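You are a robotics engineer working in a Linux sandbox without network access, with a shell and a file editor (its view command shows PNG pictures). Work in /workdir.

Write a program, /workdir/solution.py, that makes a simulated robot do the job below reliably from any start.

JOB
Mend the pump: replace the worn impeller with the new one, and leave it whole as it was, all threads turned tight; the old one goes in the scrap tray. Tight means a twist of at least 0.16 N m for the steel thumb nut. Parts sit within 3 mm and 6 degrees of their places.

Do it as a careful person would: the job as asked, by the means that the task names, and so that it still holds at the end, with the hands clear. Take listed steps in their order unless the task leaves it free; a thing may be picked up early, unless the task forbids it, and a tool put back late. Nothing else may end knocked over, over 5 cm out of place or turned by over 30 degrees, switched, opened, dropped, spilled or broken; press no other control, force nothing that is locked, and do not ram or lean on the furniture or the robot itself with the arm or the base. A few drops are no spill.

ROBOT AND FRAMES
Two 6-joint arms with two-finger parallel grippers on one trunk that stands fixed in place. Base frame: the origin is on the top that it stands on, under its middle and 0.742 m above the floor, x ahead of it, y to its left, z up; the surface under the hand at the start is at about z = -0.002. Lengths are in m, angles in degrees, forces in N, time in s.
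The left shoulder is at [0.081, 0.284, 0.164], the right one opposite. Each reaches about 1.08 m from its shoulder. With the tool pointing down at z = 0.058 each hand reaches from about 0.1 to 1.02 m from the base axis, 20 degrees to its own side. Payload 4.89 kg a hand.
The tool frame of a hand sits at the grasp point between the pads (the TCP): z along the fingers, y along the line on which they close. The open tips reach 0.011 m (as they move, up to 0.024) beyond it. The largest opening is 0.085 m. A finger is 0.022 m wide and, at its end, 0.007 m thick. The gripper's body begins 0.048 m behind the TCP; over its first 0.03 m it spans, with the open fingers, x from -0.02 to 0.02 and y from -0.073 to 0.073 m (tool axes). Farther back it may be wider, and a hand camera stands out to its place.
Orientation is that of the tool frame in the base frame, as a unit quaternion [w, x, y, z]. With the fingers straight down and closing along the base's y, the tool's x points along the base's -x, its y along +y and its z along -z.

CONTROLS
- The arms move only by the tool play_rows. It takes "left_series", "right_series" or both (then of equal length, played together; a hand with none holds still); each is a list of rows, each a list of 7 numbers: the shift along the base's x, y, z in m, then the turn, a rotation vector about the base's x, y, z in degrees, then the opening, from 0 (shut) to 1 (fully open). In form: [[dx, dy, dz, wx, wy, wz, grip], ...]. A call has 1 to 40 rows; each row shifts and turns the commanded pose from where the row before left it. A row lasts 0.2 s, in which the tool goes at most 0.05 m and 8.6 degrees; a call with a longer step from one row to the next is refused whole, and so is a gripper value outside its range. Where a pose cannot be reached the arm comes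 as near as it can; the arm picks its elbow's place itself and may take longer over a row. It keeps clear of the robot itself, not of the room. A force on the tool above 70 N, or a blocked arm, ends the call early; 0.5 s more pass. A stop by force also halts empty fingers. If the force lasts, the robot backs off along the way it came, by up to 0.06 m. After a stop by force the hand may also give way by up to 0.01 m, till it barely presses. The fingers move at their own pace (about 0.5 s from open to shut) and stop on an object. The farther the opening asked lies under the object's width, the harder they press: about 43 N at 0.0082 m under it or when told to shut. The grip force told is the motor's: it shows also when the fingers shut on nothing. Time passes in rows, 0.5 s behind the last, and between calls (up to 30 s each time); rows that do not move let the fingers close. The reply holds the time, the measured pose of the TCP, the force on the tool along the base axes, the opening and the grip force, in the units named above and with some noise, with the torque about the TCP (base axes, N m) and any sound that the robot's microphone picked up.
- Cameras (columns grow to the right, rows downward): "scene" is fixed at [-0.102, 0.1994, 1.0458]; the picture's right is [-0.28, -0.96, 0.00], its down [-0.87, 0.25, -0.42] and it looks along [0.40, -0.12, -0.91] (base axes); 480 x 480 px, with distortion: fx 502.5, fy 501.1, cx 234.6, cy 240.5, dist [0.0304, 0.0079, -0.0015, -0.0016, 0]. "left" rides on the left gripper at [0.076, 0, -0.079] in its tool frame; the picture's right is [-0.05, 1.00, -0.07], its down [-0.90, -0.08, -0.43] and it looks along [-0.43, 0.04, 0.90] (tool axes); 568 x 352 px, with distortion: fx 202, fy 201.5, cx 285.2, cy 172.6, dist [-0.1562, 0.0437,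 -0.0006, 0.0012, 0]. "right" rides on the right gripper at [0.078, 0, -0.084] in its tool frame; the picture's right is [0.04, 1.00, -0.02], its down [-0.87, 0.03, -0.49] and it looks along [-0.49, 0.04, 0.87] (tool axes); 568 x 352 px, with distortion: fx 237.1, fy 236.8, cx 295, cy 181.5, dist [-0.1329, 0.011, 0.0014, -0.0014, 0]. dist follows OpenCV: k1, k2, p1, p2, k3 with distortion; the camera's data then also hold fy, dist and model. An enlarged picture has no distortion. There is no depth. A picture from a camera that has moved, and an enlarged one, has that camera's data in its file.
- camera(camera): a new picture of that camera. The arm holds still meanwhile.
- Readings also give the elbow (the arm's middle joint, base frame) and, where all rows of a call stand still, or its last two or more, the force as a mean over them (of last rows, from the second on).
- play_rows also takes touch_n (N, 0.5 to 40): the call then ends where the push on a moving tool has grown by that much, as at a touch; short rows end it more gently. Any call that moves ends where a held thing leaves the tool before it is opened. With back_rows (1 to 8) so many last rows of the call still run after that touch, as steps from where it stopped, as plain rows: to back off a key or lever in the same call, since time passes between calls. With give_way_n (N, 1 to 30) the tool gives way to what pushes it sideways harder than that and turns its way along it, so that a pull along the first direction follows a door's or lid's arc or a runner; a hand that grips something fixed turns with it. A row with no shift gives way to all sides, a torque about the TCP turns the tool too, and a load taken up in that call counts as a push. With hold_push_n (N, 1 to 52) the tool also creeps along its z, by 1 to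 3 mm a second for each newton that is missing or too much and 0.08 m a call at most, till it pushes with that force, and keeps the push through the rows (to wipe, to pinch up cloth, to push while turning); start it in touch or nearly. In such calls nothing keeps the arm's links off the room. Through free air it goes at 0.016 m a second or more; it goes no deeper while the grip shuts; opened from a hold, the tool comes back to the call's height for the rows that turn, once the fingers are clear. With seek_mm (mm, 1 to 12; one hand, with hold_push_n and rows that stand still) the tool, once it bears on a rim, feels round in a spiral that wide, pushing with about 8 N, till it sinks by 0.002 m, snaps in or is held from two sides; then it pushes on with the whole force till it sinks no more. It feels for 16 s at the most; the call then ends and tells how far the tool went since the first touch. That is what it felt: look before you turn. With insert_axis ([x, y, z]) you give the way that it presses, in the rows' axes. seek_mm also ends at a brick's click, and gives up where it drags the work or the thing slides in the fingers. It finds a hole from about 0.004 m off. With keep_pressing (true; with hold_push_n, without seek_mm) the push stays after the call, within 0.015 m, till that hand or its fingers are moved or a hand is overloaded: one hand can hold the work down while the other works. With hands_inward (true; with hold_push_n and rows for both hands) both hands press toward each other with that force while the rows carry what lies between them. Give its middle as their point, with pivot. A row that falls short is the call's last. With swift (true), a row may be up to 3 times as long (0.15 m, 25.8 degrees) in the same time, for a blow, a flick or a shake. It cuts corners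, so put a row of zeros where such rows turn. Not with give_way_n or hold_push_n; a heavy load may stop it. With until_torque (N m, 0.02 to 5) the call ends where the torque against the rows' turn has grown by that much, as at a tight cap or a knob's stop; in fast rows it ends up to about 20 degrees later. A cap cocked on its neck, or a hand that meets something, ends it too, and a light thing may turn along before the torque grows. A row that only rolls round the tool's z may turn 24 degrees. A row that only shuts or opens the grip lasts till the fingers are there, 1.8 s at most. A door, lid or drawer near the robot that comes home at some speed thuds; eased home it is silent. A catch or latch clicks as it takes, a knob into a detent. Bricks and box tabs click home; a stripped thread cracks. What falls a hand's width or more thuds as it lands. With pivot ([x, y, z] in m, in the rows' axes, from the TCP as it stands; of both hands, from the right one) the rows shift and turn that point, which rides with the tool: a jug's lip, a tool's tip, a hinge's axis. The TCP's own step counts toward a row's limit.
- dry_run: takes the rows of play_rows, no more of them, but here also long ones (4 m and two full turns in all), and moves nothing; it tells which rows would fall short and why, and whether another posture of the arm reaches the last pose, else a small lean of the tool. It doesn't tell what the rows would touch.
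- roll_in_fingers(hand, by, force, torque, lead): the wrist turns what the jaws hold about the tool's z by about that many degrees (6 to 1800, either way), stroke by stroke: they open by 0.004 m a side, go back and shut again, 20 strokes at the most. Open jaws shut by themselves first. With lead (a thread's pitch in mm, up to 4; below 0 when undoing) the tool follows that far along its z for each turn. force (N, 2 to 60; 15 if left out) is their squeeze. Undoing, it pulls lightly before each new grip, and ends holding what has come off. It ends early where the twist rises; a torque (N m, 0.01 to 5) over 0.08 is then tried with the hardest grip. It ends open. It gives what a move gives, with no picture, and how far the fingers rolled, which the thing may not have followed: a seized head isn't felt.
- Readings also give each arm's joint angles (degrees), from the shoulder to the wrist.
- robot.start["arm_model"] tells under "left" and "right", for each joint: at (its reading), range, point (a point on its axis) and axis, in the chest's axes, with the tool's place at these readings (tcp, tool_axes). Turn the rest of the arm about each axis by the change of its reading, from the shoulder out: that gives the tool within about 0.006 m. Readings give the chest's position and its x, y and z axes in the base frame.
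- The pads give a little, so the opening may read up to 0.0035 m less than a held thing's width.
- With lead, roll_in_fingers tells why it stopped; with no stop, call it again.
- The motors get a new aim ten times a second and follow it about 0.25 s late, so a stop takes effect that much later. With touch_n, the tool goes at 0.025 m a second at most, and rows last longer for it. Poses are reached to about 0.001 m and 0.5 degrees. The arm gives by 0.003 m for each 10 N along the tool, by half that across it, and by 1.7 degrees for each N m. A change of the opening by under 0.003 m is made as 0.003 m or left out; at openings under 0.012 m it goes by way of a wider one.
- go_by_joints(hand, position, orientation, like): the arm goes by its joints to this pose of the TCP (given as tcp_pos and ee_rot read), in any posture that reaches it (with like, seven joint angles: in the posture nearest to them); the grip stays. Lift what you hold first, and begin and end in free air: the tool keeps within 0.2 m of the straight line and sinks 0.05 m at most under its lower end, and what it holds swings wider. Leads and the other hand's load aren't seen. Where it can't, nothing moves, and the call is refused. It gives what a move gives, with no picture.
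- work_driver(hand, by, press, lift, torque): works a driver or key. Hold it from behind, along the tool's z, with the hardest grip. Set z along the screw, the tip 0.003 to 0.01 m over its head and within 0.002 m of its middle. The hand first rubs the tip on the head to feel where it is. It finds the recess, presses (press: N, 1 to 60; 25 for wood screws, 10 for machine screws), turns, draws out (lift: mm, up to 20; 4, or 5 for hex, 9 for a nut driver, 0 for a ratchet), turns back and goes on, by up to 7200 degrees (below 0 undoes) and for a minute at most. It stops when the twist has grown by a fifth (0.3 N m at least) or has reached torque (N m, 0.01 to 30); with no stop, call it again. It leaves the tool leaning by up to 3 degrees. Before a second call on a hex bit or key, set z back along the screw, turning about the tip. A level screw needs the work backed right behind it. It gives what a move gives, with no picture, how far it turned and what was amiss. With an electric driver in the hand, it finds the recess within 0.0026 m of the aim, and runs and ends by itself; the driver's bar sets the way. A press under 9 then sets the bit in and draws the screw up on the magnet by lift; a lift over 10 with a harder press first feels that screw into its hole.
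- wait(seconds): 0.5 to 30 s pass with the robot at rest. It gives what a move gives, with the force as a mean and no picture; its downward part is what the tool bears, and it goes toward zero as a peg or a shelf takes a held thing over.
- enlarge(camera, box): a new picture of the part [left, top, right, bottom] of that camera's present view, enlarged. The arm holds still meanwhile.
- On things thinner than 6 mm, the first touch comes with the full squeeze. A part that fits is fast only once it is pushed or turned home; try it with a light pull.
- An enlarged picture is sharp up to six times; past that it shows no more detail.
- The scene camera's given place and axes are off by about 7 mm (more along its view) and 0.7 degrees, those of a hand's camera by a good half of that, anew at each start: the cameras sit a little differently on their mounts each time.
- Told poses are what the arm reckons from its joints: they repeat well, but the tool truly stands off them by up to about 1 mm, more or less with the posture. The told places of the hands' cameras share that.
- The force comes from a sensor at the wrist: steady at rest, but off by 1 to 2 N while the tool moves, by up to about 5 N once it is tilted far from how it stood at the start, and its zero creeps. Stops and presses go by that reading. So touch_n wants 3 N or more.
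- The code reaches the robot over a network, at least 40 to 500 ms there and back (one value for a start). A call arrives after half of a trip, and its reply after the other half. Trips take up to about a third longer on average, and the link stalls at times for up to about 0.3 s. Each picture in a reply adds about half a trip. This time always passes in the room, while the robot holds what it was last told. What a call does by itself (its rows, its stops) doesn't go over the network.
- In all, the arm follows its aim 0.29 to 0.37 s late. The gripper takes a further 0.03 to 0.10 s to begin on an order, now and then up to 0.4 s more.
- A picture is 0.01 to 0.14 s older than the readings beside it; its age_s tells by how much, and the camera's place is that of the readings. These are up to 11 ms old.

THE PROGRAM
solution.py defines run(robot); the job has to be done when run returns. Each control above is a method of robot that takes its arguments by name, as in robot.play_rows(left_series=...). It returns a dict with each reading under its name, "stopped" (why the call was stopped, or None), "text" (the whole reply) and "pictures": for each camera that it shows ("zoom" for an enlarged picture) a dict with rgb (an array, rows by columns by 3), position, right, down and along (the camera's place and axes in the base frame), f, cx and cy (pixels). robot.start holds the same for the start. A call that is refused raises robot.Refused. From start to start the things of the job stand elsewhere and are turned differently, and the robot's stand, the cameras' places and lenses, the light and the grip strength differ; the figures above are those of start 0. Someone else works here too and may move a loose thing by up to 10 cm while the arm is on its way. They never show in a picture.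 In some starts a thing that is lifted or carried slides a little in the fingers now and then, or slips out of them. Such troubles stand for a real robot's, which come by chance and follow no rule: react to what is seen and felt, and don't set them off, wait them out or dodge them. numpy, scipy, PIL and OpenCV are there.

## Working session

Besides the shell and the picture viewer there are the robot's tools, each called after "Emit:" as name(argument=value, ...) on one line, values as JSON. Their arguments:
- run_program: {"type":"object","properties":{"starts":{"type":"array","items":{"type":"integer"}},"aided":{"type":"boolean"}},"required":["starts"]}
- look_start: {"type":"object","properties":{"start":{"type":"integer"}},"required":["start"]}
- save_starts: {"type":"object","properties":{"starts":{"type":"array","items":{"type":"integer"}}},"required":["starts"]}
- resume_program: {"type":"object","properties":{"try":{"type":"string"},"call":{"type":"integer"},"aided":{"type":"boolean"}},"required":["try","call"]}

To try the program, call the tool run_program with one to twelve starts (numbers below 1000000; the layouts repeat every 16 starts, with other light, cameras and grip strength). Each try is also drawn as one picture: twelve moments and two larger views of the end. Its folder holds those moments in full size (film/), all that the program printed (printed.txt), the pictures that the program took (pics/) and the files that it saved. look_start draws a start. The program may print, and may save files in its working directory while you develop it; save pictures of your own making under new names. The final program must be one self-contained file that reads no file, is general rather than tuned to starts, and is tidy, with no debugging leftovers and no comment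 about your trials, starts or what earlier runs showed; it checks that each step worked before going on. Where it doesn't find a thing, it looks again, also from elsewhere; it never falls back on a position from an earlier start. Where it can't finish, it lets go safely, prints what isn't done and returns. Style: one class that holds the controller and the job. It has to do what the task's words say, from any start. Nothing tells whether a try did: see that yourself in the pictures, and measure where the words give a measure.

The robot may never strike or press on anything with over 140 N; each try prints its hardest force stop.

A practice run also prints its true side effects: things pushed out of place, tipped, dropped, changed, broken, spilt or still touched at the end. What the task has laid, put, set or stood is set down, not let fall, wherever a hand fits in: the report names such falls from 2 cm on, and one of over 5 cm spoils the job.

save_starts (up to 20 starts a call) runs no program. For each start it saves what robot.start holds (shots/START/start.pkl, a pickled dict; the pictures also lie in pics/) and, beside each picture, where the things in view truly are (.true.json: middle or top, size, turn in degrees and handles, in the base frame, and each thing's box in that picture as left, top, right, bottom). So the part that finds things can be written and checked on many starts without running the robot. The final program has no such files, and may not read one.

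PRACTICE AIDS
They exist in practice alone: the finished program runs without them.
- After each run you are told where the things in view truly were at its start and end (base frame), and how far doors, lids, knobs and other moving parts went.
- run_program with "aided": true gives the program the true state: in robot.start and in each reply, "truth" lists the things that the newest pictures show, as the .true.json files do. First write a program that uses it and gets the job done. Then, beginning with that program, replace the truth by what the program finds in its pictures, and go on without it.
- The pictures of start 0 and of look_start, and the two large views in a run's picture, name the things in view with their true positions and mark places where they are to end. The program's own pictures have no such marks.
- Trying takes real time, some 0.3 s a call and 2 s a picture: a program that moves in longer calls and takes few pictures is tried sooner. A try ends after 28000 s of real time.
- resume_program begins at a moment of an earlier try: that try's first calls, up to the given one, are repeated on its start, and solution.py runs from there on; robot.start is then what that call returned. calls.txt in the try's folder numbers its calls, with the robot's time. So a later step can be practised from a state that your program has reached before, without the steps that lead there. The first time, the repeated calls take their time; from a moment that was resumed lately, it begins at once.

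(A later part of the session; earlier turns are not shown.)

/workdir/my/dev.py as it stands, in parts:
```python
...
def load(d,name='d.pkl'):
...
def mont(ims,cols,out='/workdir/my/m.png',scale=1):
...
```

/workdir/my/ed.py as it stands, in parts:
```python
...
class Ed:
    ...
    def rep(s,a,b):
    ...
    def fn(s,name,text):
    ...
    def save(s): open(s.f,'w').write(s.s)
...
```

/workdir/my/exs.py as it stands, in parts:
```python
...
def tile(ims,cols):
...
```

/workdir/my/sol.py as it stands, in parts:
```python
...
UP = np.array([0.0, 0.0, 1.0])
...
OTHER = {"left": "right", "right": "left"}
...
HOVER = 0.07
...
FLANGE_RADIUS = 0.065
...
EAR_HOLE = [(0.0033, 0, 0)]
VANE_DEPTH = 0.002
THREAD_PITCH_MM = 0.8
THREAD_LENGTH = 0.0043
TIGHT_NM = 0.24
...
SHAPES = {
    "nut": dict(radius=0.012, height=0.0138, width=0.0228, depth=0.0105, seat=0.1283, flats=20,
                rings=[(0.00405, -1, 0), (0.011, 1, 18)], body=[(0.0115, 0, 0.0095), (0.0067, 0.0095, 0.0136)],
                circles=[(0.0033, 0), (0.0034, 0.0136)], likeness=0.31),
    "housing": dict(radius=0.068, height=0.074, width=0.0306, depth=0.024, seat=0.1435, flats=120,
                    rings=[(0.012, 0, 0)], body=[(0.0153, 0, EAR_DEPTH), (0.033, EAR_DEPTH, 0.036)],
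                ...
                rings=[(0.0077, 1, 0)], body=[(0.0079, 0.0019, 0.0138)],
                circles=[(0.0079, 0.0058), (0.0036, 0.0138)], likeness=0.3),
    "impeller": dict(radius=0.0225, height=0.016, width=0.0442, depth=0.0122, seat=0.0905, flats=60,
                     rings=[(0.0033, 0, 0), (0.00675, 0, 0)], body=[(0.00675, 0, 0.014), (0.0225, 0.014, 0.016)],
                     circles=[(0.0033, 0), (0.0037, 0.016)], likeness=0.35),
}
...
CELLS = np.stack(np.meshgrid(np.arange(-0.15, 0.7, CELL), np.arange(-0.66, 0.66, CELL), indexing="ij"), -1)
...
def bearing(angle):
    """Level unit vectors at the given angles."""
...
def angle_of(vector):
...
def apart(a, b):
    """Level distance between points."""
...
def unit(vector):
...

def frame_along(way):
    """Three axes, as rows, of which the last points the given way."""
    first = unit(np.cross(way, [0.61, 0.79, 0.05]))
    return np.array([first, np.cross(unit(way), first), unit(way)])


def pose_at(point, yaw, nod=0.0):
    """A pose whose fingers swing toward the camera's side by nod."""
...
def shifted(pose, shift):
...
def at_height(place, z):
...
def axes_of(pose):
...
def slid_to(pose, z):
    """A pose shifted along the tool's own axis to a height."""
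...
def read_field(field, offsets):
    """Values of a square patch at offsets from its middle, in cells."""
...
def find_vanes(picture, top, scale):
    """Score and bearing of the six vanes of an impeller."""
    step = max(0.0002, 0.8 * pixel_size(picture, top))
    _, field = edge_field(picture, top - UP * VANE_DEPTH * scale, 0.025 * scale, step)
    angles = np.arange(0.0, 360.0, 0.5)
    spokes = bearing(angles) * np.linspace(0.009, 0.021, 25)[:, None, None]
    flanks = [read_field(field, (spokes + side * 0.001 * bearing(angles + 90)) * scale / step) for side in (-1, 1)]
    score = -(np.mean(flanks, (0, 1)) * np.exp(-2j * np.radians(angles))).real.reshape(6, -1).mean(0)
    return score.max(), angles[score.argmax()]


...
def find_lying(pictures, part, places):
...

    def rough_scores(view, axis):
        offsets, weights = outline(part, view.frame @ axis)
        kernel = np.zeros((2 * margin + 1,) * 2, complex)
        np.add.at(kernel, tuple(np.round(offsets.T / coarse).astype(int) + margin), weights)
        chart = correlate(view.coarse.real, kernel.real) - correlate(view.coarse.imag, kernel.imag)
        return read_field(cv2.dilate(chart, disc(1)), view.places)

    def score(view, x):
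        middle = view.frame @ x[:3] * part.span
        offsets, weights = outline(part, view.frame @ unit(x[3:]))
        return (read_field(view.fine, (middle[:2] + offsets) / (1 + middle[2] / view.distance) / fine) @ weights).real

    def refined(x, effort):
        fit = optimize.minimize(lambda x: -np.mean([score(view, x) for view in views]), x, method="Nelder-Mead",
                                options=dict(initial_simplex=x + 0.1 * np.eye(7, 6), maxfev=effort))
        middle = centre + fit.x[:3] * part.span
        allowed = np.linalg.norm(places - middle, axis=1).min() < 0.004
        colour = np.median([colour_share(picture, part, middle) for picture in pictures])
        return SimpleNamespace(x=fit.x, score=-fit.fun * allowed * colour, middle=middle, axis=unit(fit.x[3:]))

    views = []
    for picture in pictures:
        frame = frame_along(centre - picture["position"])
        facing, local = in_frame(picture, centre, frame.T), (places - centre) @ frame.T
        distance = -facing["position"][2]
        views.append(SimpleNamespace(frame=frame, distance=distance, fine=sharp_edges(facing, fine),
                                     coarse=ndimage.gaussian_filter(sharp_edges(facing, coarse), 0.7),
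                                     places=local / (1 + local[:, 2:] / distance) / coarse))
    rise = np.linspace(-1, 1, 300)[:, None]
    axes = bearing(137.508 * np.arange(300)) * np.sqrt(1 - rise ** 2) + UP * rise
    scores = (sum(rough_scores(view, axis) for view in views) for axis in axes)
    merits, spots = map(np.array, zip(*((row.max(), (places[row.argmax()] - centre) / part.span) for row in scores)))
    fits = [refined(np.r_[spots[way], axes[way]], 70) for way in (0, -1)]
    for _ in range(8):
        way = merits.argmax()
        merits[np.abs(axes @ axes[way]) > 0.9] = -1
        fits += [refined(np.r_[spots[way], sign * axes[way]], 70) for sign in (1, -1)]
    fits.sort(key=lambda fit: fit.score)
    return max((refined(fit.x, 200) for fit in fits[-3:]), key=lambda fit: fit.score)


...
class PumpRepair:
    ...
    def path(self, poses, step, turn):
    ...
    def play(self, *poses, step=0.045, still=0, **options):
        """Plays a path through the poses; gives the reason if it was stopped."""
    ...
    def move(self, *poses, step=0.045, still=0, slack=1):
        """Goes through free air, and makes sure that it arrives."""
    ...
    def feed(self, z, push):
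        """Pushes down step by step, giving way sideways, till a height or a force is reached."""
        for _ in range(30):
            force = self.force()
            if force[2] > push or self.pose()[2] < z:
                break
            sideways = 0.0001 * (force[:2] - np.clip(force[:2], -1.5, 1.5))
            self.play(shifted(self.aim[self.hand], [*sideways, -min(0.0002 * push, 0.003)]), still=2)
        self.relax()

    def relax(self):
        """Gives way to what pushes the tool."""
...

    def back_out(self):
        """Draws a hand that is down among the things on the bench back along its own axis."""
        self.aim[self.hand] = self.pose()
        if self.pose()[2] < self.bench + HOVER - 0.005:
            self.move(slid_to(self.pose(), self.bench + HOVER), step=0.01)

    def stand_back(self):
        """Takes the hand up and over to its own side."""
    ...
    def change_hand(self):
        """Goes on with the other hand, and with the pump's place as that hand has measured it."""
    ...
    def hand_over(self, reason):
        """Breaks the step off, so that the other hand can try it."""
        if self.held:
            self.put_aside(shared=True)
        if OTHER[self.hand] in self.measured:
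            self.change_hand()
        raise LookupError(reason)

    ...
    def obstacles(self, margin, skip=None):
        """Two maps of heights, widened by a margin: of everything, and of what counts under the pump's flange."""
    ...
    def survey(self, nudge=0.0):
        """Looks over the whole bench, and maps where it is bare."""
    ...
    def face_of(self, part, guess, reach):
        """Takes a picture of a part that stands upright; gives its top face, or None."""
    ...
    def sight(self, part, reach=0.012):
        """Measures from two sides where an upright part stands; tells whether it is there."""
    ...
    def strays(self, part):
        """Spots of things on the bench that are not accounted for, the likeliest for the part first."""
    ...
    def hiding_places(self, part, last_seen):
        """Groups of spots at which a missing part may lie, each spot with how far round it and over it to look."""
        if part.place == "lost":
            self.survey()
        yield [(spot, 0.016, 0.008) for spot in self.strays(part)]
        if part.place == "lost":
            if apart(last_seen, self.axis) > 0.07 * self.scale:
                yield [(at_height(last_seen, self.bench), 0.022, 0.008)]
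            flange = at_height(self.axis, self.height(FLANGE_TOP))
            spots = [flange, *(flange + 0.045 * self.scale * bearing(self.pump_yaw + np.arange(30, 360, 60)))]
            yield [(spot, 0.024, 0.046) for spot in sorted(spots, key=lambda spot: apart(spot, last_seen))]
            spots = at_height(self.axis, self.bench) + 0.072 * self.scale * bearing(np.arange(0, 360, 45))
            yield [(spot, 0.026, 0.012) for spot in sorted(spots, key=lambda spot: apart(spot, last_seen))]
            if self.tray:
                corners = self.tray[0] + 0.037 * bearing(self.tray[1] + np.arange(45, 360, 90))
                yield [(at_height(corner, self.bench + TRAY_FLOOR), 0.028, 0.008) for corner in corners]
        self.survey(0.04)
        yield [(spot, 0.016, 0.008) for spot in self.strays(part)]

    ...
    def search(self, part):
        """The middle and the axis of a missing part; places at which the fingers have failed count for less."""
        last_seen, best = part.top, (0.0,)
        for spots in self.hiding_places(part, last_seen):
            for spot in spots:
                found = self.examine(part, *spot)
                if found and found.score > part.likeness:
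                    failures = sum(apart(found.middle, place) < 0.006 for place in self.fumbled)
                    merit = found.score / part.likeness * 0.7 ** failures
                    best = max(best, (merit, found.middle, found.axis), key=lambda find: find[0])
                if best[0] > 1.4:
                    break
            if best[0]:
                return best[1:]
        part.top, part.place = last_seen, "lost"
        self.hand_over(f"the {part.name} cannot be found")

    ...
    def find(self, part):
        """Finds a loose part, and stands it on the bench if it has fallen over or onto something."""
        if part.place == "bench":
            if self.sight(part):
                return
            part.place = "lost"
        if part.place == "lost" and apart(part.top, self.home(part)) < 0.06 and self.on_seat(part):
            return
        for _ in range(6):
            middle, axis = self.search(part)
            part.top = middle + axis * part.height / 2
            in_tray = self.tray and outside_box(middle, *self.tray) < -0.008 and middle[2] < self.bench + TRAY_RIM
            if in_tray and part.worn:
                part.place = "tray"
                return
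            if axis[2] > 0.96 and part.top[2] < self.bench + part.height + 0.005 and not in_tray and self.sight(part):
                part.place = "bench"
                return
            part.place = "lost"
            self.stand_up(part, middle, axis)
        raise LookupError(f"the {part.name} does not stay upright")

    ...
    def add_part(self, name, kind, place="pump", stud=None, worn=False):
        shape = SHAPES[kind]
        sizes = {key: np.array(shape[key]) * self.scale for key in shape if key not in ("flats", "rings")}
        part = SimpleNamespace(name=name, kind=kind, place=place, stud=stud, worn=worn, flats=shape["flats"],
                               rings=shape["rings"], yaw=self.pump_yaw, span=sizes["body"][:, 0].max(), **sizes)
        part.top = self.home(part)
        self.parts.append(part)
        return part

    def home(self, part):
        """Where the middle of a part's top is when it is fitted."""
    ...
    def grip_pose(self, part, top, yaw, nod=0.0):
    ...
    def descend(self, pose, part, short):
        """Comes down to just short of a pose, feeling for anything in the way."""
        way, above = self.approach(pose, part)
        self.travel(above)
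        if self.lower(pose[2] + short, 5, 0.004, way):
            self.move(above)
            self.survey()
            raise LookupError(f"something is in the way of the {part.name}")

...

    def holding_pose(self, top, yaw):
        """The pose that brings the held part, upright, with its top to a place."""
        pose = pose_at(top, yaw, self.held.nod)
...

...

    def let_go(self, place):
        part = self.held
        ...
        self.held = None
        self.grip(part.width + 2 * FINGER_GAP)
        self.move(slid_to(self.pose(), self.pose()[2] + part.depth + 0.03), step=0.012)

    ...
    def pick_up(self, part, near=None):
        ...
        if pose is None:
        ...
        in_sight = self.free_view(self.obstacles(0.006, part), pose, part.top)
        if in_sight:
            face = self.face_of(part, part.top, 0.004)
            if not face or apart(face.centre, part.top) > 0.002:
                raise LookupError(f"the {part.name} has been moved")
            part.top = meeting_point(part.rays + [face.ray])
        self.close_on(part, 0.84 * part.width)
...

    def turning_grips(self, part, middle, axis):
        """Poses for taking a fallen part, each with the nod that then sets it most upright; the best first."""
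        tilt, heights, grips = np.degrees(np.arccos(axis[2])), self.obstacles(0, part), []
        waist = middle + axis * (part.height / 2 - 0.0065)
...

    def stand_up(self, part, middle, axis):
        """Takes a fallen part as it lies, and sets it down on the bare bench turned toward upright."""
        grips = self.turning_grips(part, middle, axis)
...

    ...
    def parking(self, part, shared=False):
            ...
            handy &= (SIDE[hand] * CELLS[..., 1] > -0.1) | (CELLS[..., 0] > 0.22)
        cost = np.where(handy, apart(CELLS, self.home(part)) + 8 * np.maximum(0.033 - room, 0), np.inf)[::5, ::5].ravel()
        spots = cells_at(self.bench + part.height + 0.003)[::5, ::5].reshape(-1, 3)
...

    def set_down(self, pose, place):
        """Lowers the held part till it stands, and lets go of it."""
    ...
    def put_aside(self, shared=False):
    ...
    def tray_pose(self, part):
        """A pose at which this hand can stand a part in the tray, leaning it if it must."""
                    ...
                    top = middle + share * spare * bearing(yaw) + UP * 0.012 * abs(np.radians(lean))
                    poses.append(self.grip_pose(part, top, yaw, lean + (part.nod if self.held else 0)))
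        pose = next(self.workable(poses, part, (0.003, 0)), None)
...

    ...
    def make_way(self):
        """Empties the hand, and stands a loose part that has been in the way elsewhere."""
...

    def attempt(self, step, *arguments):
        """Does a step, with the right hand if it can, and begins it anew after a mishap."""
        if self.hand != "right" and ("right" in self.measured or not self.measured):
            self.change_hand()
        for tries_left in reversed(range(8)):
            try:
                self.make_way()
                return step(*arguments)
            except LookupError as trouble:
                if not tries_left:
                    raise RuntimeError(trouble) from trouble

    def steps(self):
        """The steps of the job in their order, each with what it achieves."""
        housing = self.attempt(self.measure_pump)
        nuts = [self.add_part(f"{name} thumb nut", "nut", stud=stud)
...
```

```bash
cd /workdir/my; cp sol.py sol_v8.py; cat > /tmp/x.py <<'E'
from ed import *
e=Ed()
e.fn('outline','''def vane_edges(part, spin, sight):
    """Points and tangents of those edges of an impeller's vanes that no other vane hides from a line of sight."""
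    (hub, _, root), (tip, _, _) = part.body
    corners = np.array([(hub, VANE_DEPTH), (tip, VANE_DEPTH), (tip, root), (hub, root)])
    rim = np.linspace(corners[:-1], corners[1:], 8)[1:-1].reshape(-1, 2)
    ways = np.tile(0.6 * np.sign(np.diff(corners, axis=0)), (6, 1))
    angles = spin + np.arange(0, 360, 60.0)
    points = np.vstack([rim @ [bearing(angle), -UP] + side * VANE_THICKNESS / 2 * bearing(angle + 90)
                        for angle in angles for side in (-1, 1)])
    tangents = np.vstack([ways @ [bearing(angle), -UP] for angle in np.repeat(angles, 2)])
    normals = bearing(angles[:3] + 90)
    behind = points @ normals.T / (normals @ sight + 1e-9)
    crossings = points[:, None] - behind[..., None] * sight
    hidden = ((behind > 0) & (apart(crossings, [0, 0]) < tip) & (-crossings[..., 2] > VANE_DEPTH)).any(1)
    return points[~hidden], tangents[~hidden]


def outline(part, own_axes):
    """The edges that show of a part seen along z: their offsets from its middle, and weights for an edge field."""
    across = unit(np.cross(own_axes[2], UP) + 1e-9)
    frame = np.array([across, np.cross(own_axes[2], across), own_axes[2]])
    circles = np.vstack([part.circles, part.body[:, :2], part.body[:, ::2]])
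    spokes = bearing(np.arange(0, 360, 9.0))
    sides = spokes[::5 if part.kind == "nut" else 20]
    flanks = np.array([(x * radius, y * radius, -start - share * (end - start), (end - start) / part.height)
                       for radius, start, end in part.body for x, y, _ in sides for share in np.arange(1, 8) / 8])
    points = np.vstack([*(circles[:, :1, None] * spokes - circles[:, 1:, None] * UP), flanks[:, :3]])
    tangents = np.vstack([np.tile(np.cross(UP, spokes), (len(circles), 1)), flanks[:, 3:] * UP])
    if part.kind == "impeller":
        vanes = vane_edges(part, angle_of(frame @ own_axes[0]), frame[:, 2])
        points, tangents = np.vstack([points, vanes[0]]), np.vstack([tangents, vanes[1]])
    x, y, z = points.T[..., None] - frame[:, 2, None, None] * np.geomspace(0.0005, 2 * part.radius, 24)
    hidden = np.any([(x * x + y * y < (radius - 0.0002) ** 2) & (-z > start) & (-z < end)
                     for radius, start, end in part.body], (0, 2))
    tangents = tangents[~hidden] @ frame @ [1, 1j, 0]
    weights = -tangents.conj() ** 2 / (np.abs(tangents) + 1e-9)
    offsets = (points[~hidden] + UP * part.height / 2) @ frame
    return offsets[:, :2], weights / np.sqrt(np.abs(weights).sum() * 20 * len(circles))
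''')
e.rep("VANE_DEPTH = 0.002\n","VANE_DEPTH = 0.002\nVANE_THICKNESS = 0.002\n")
e.rep('''    flanks = [read_field(field, (spokes + side * 0.001 * bearing(angles + 90)) * scale / step) for side in (-1, 1)]''','''    flanks = [read_field(field, (spokes + side * VANE_THICKNESS / 2 * bearing(angles + 90)) * scale / step)
              for side in (-1, 1)]''')
e.fn('frame_along','''def frame_along(way, spin=0.0):
    """Three axes, as rows, of which the last points the given way; the others are spun round it, in radians."""
    first = unit(np.cross(way, [0.61, 0.59, 0.53]))
    first = np.cos(spin) * first + np.sin(spin) * np.cross(unit(way), first)
    return np.array([first, np.cross(unit(way), first), unit(way)])
''')
e.rep('''    def rough_scores(view, axis):
        offsets, weights = outline(part, view.frame @ axis)''','''    def rough_scores(view, attitude):
        offsets, weights = outline(part, frame_along(attitude[:3], attitude[3]) @ view.frame.T)''')
e.rep('''outline(part, view.frame @ unit(x[3:]))''','''outline(part, frame_along(x[3:6], x[6]) @ view.frame.T)''')
e.rep('''np.eye(7, 6)''','''np.eye(8, 7)''')
e.rep('''axis=unit(fit.x[3:]))''','''axis=unit(fit.x[3:6]))''')
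e.rep('''    rise = np.linspace(-1, 1, 300)[:, None]
    axes = bearing(137.508 * np.arange(300)) * np.sqrt(1 - rise ** 2) + UP * rise
    scores = (sum(rough_scores(view, axis) for view in views) for axis in axes)
''','''    series = np.arange(1200 if part.kind == "impeller" else 300)
    rise = np.linspace(-1, 1, len(series))[:, None]
    axes, spins = bearing(137.508 * series) * np.sqrt(1 - rise ** 2) + UP * rise, 0.791 * series
    scores = (sum(rough_scores(view, attitude) for view in views) for attitude in np.column_stack([axes, spins]))
''')
e.rep('''np.r_[spots[way], axes[way]], 70)''','''np.r_[spots[way], axes[way], spins[way]], 80)''')
e.rep('''np.r_[spots[way], sign * axes[way]], 70)''','''np.r_[spots[way], sign * axes[way], sign * spins[way]], 80)''')
e.rep("refined(fit.x, 200)","refined(fit.x, 230)")
e.save()
E
PYTHONPATH=. python3 /tmp/x.py; OMP_NUM_THREADS=1 OPENBLAS_NUM_THREADS=1 python3 evalcases.py sol impeller
```

```text
t0 s0.52 4 1.3mm | t0 s0.60 1 0.6mm | t0 s0.62 0 0.9mm | t0 s0.66 1 0.5mm | t0 s0.69 3 1.1mm | t0 s0.69 1 0.4mm | t0 s0.73 1 1.2mm | t0 s0.74 0 0.8mm | t0 s0.74 1 0.4mm | t0 s0.76 1 0.7mm | t0 s0.77 0 0.6mm | t0 s0.77 1 1.0mm | t0 s0.77 1 0.6mm | t91 s0.53 90 0.7mm | t103 s0.38 103 1.3mm | t180 s0.47 175 1.2mm | t180 s0.48 176 0.7mm | t180 s0.52 176 2.6mm | t180 s0.53 179 0.6mm
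neg [0.23 0.23 0.23 0.23 0.23 0.25 0.51 0.63] cpu 14.859092751874996
```

```bash
cd /workdir; (cd my; OMP_NUM_THREADS=1 OPENBLAS_NUM_THREADS=1 python3 evalcases.py sol nut | sed 's/t0 s0.[4-9][0-9] [0-9] [0-2]\.[0-9]mm | //g'); ./tr 038_start4 966 1233 "nut (0.1" | tail -7; ./lg 038_start4 1150 1233 170 | grep "> stand_up\|touch_n" | sed 's/Tz [-0-9.]* //'; echo; ./tr 038_start6 148 377 "nut (0.2[^5]" | tail -4;  ./lg 038_start6 366 377 230 | grep "play\|> stand_up\|> set_down\|> draw" | sed 's/Tz [-0-9.]* //' | tail -9; echo; ./lg 038_start11 612 618 | grep "touch_n\|find_face"
```

```text
t0 s0.45 16 3.4mm | t0 s0.50 1 3.1mm | t0 s0.51 17 2.0mm | t90 s0.36 99 2.0mm | t90 s0.44 92 0.9mm | t90 s0.49 91 0.6mm | t90 s0.51 90 1.9mm | t90 s0.52 91 1.5mm | t90 s0.53 91 1.9mm | t180 s0.53 179 1.1mm | t180 s0.54 179 0.7mm | t180 s0.54 179 0.3mm
neg [0.29 0.3  0.32 0.35 0.4  0.46 0.52 0.54] cpu 5.189752875463416
967 PRINT first nut slipped out of fingers
1026 ex [-0.021 0.18 -0.005] => (0.444, [-0.011 0.177 0.008], [-0.94 -0.35 -0.04]) 
1056 ex [0.345 -0.33 -0.005] => 
1056 ex [0.36 0.048 -0.005] => 
1056 ex [-0.048 -0.162 -0.005] => 
1074 ex [0.099 -0.087 -0.005] => (0.171, [0.110 -0.101 0.010], [-0.91 0.07 -0.41]) 
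1233 PRINT something is in way of first nut
1207 1487.5 . play 20 {'touch_n': 5} [0.0657 0.1799 0.0639 182.7186] F [-2.5, -5.6, -1.2] o 0.0348 g 0.1 ['right hand out of reach, approached as far as the arm 

289 ex [0.239 0.117 0.064 ] => (0.457, [0.211 0.123 0.110], [0.08 0.06 -1. ]) 
317 < stand_up 
342 ex [0.234 0.225 -0.004] => (0.528, [0.235 0.224 0.002], [0.01 -0.01 -1. ]) 
377 PRINT arm does not get where it has to (out of reach)
 369 620.8 > set_down [0.285 0.216 0.0233 270. -55. 0. ], bench
 370 627.5 . play 22 [0.2836 0.2154 0.0662 270.4573] F [-0.4, -0.2, -0.4] o 0.0219 g 44.7 
 371 629.9 . play 8 {'touch_n': 5} [0.2836 0.215 0.0358 270.3655] F [-0.6, -0.6, -0.2] o 0.0219 g 45.1 
 372 634.5 . play 26 {'touch_n': 4} [0.2837 0.2151 0.0193 270.4573] F [-0.6, 0.1, 1.1] o 0.0219 g 45.0 ['stopped in row 20: touch']
 373 636.0 . play 2 [0.2837 0.2151 0.0192 270.4573] F [-0.3, -0.4, 0.0] o 0.0315 g 0.0 
 374 637.4 . play 6 [0.2837 0.2358 0.0344 270.1828] F [-0.5, -0.9, -0.3] o 0.0315 g 0.0 ['right hand out of reach, approached as far as the arm can: row 3 (row 3: joint 3 at its end (1 is at the shoulder); short by 0.01 m 
 375 638.5 . play 4 [0.2832 0.2363 0.0343 270.1828] F [-0.5, -0.5, -0.3] o 0.0315 g 0.1 ['right hand out of reach, approached as far as the arm can: row 1 (row 1: joint 3 at its end (1 is at the shoulder); short by 0.01 m 
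 376 639.5 . play 4 [0.2835 0.2359 0.0352 270.1828] F [-0.6, -0.5, -0.5] o 0.0315 g 0.1 ['right hand out of reach, approached as far as the arm can: row 1 (row 1: joint 3 at its end (1 is at the shoulder); short by 0.01 m 
 377 640.5 . play 4 [0.2828 0.2369 0.0361 270.3649] F [-0.2, -0.6, -0.4] o 0.0315 g 0.0 ['right hand out of reach, approached as far as the arm can: row 1 (row 1: joint 3 at its end (1 is at the shoulder); short by 0.01 m

 614 1198.3 . play 10 {'touch_n': 5} [0.2499 0.0436 0.0268 347.4096] F [0.3, 1.2, 1.4] Tz 0.06 o 0.0328 g 0.2 
 618 1201.8 < find_face <face s0.73 f0.77 z0.9472 [0.2462 0.0455 0.0106]>
```

```bash
cd /workdir; python3 - <<'E'
import sys; sys.path.insert(0,'/workdir/my')
from dev import *
L=load('038_start4')['log']
a=[e for e in L if 967<e['n']<980][:3]+[e for e in L if 1026<e['n']<=1056][:3]
ims=[]
for e in a:
    im=e['pic']['rgb'].copy(); cv2.putText(im,str(e['n']),(4,22),0,0.7,(255,255,0),2); ims.append(im)
mont(ims,3,scale=0.55)
E
./lg 038_start4 960 1100 130 | grep "TRUE nut\|on_seat\|find_face" | head -12
```

```text
 961 1369.3 < find_face <face s0.91 f0.99 z0.9844 [0.1446 0.039 0.0114]>
 963 1370.9 TRUE nut (0.145, 0.039, 0.003) -106.0 0 rel [1.2 -0.8 -20.1]
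 963 1370.9 < find_face <face s0.90 f0.98 z0.9929 [0.1441 0.0395 0.0106]>
 968 1377.4 > on_seat <first nut lost [0.1452 -0.0252 0.1751] y-241.6>
 972 1381.2 TRUE nut (-0.011, 0.177, 0.008) -70.0 90 rel [-153.3 194.7 -226.3]
 972 1381.2 < find_face <face s0.33 f0.41 z0.9095 [0.1523 -0.0285 0.1369]>
 975 1385.7 < find_face <face s0.37 f0.43 z0.9112 [0.1439 -0.0312 0.1369]>
 979 1390.7 < find_face <face s0.40 f0.45 z0.9222 [0.147 -0.0254 0.1369]>
 983 1393.3 < find_face <face s0.26 f0.37 z0.8794 [0.1548 -0.0301 0.1459]>
 986 1397.8 < find_face <face s0.32 f0.42 z0.9139 [0.1423 -0.0337 0.1459]>
 990 1402.8 < find_face <face s0.31 f0.46 z0.8829 [0.1466 -0.0256 0.1459]>
 994 1405.4 < find_face <face s0.18 f0.42 z0.8701 [0.1573 -0.0318 0.1549]>
```

View /workdir/my/m.png

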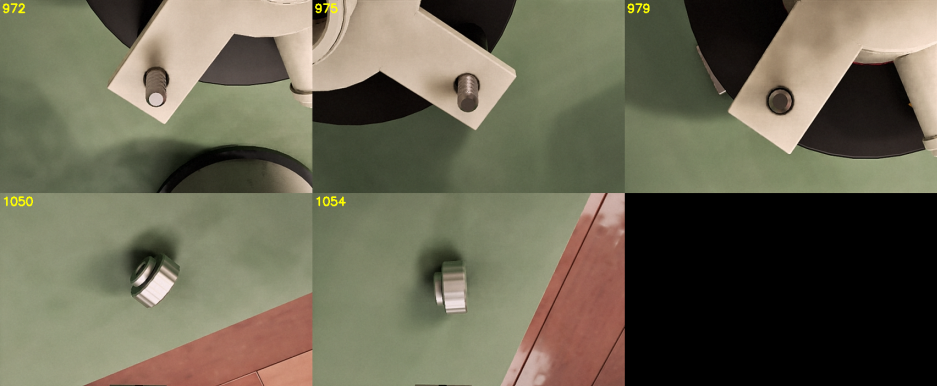

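```bash
cd /workdir/my; cat > /tmp/x.py <<'E'
from ed import *
e=Ed()
e.rep("likeness=0.35)","likeness=0.3)")
e.rep("np.arange(1200 if","np.arange(900 if")
e.rep('''        shape = SHAPES[kind]
        sizes = {key: np.array(shape[key]) * self.scale for key in shape if key not in ("flats", "rings")}
        part = SimpleNamespace(name=name, kind=kind, place=place, stud=stud, worn=worn, flats=shape["flats"],
                               rings=shape["rings"], yaw=self.pump_yaw, span=sizes["body"][:, 0].max(), **sizes)''','''        shape = {key: value if key in ("flats", "rings", "likeness") else np.array(value) * self.scale
                 for key, value in SHAPES[kind].items()}
        part = SimpleNamespace(name=name, kind=kind, place=place, stud=stud, worn=worn, yaw=self.pump_yaw,
                               span=shape["body"][:, 0].max(), **shape)''')
e.rep('''        if part.place == "lost":
            self.survey()
        yield [(spot, 0.016, 0.008) for spot in self.strays(part)]
        if part.place == "lost":
            if apart(last_seen, self.axis) > 0.07 * self.scale:
                yield [(at_height(last_seen, self.bench), 0.022, 0.008)]
''','''        if part.place == "lost":
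            if apart(last_seen, self.axis) > FLANGE_RADIUS * self.scale:
                yield [(at_height(last_seen, self.bench), 0.025, 0.008)]
            self.survey()
        yield [(spot, 0.016, 0.008) for spot in self.strays(part)]
        if part.place == "lost":
''')
e.rep('''            if best[0]:
                return best[1:]
        part.top, part.place = last_seen, "lost"''','''            if best[0] > 1.25:
                break
        if best[0]:
            return best[1:]
        part.top, part.place = last_seen, "lost"''')
e.rep("if axis[2] > 0.96 and","if axis[2] > 0.88 and")
e.rep('''            self.move(above)
            self.survey()''','''            self.missed[self.hand].append(pose)
            self.move(above)
            self.survey()''')
e.fn('holding_pose','''    def holding_pose(self, top, yaw, lean=0):
        """The pose that brings the held part, upright but for a lean, with its top to a place."""
        pose = pose_at(top, yaw, self.held.nod + lean)
        return shifted(pose, -axes_of(pose) @ self.held.offset)
''')
e.rep("    def let_go(self, place):","    def let_go(self, place, way=at_height):")
e.rep("self.move(slid_to(self.pose(), self.pose()[2] + part.depth + 0.03), step=0.012)","self.move(way(self.pose(), self.pose()[2] + part.depth + 0.03), step=0.012)")
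e.rep('''            self.relax()
            self.let_go(place)''','''            self.relax()
            self.let_go(place, slid_to)''')
e.fn('back_out','''    def back_out(self):
        """Draws a hand that is down among the things on the bench back along its own axis."""
        self.aim[self.hand] = self.pose()
        if self.pose()[2] < self.bench + HOVER - 0.015:
            self.play(slid_to(self.pose(), self.bench + HOVER), step=0.01)
            self.aim[self.hand] = self.pose()
''')
e.rep('''        if in_sight:
            face = self.face_of(part, part.top, 0.004)
            if not face or apart(face.centre, part.top) > 0.002:
                raise LookupError(f"the {part.name} has been moved")
            part.top''','''        face = in_sight and self.face_of(part, part.top, 0.004)
        if face:
            part.top''')
e.rep('''        tilt, heights, grips = np.degrees(np.arccos(axis[2])), self.obstacles(0, part), []''','''        tilt, heights, grips = 0 if part.worn else np.degrees(np.arccos(axis[2])), self.obstacles(0, part), []''')
e.rep('''"""Takes a fallen part as it lies, and sets it down on the bare bench turned toward upright."""''','''"""Takes a fallen part as it lies, and sets it on the bare bench turned toward upright; a worn one in the tray."""''')
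e.rep('''        self.put_aside(shared=True)
        part.place = "lost"
''','''        if part.worn:
            self.set_down(self.tray_pose(part), "lost")
        else:
            self.put_aside(shared=True)
        part.place = "lost"
''')
e.rep('''        cost = np.where(handy, apart(CELLS, self.home(part)) + 8 * np.maximum(0.033 - room, 0), np.inf)[::5, ::5].ravel()''','''        cramped = np.maximum((0.06 if shared else 0.033) - room, 0)
        cost = np.where(handy, apart(CELLS, self.home(part)) + 8 * cramped, np.inf)[::5, ::5].ravel()''')
e.rep('''poses.append(self.grip_pose(part, top, yaw, lean + (part.nod if self.held else 0)))''','''poses.append(self.holding_pose(top, yaw, lean) if self.held else self.grip_pose(part, top, yaw, lean))''')
e.fn('attempt','''    def attempt(self, step, *arguments):
        """Does a step, with the right hand if it can; begins it anew after a mishap, with the other hand if that recurs."""
        if self.hand != "right" and ("right" in self.measured or not self.measured):
            self.change_hand()
        mishaps = []
        while len(mishaps) < 12:
            try:
                self.make_way()
                if len(mishaps) > 1 and mishaps[-1] == mishaps[-2] and OTHER[self.hand] in self.measured:
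                    self.change_hand()
                return step(*arguments)
            except LookupError as trouble:
                mishaps.append((str(trouble), self.hand))
        raise RuntimeError(mishaps[-1][0])
''')
e.save()
E
PYTHONPATH=. python3 /tmp/x.py; cd ..; ./lg 038_start3 745 960 150 | grep -A3 "> still_square" | grep "TRUE pump\|find_face\|play" | sed 's/ F .*//' | head -12;  ./lg 038_start3 745 960 150 | grep -B4 "< pick_up True <housing" | grep "find_face\|TRUE pump" | head
```

```text
 756 1326.6 . play 1 [0.1759 0.1519 0.1664 212.8826]
 757 1326.6 TRUE pump housing (0.176, 0.152, 0.131) -87.0 0 rel [0.1 0.1 -35.4]
 757 1326.6 < find_face <face s0.77 f0.52 z1.0497 [0.1766 0.1527 0.1672]>
 835 1432.3 . play 1 [0.1768 0.152 0.167 213.6071]
 836 1432.3 TRUE pump housing (0.176, 0.151, 0.131) -83.0 0 rel [-0.8 -1. -36. ]
 836 1432.3 < find_face <face s0.79 f0.69 z1.0068 [0.1757 0.1512 0.1681]>
 914 1538.0 . play 1 [0.176 0.1509 0.1675 212.7726]
 915 1538.0 TRUE pump housing (0.176, 0.151, 0.131) -87.0 0 rel [0. 0.1 -36.5]
 915 1538.0 < find_face <face s0.78 f0.53 z1.0469 [0.176 0.1519 0.1679]>
 942 1582.0 . play 1 [0.1767 0.1512 0.1673 212.9924]
 943 1582.0 TRUE pump housing (0.177, 0.151, 0.132) -87.0 0 rel [0.3 -0.2 -35.3]
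 943 1582.0 < find_face <face s0.78 f0.77 z0.9977 [0.1762 0.1509 0.1681]>
 752 1319.3 TRUE pump housing (0.271, 0.376, 0.03) -87.0 0 rel [0.7 -0.3 -35.8]
 752 1319.3 < find_face <face s0.82 f0.81 z0.9950 [0.2706 0.3758 0.0665]>
 778 1361.1 < find_face <face s0.92 f0.89 z0.9876 [0.3446 -0.1366 0.067 ]>
 780 1362.7 < find_face <face s0.87 f0.84 z0.9945 [0.3449 -0.1363 0.0665]>
 831 1424.2 TRUE pump housing (0.359, -0.109, 0.03) -85.0 0 rel [-0.1 0. -35.8]
 831 1424.2 < find_face <face s0.89 f0.88 z0.9936 [0.3588 -0.1092 0.0669]>
 857 1466.5 < find_face <face s0.92 f0.89 z0.9970 [0.2705 0.3761 0.0666]>
 859 1468.2 < find_face <face s0.85 f0.87 z0.9971 [0.271 0.3756 0.0664]>
 908 1529.4 < find_face <face s0.92 f0.96 z0.9992 [0.271 0.3465 0.0668]>
 910 1531.1 < find_face <face s0.80 f0.79 z0.9984 [0.2711 0.3463 0.0666]>
```

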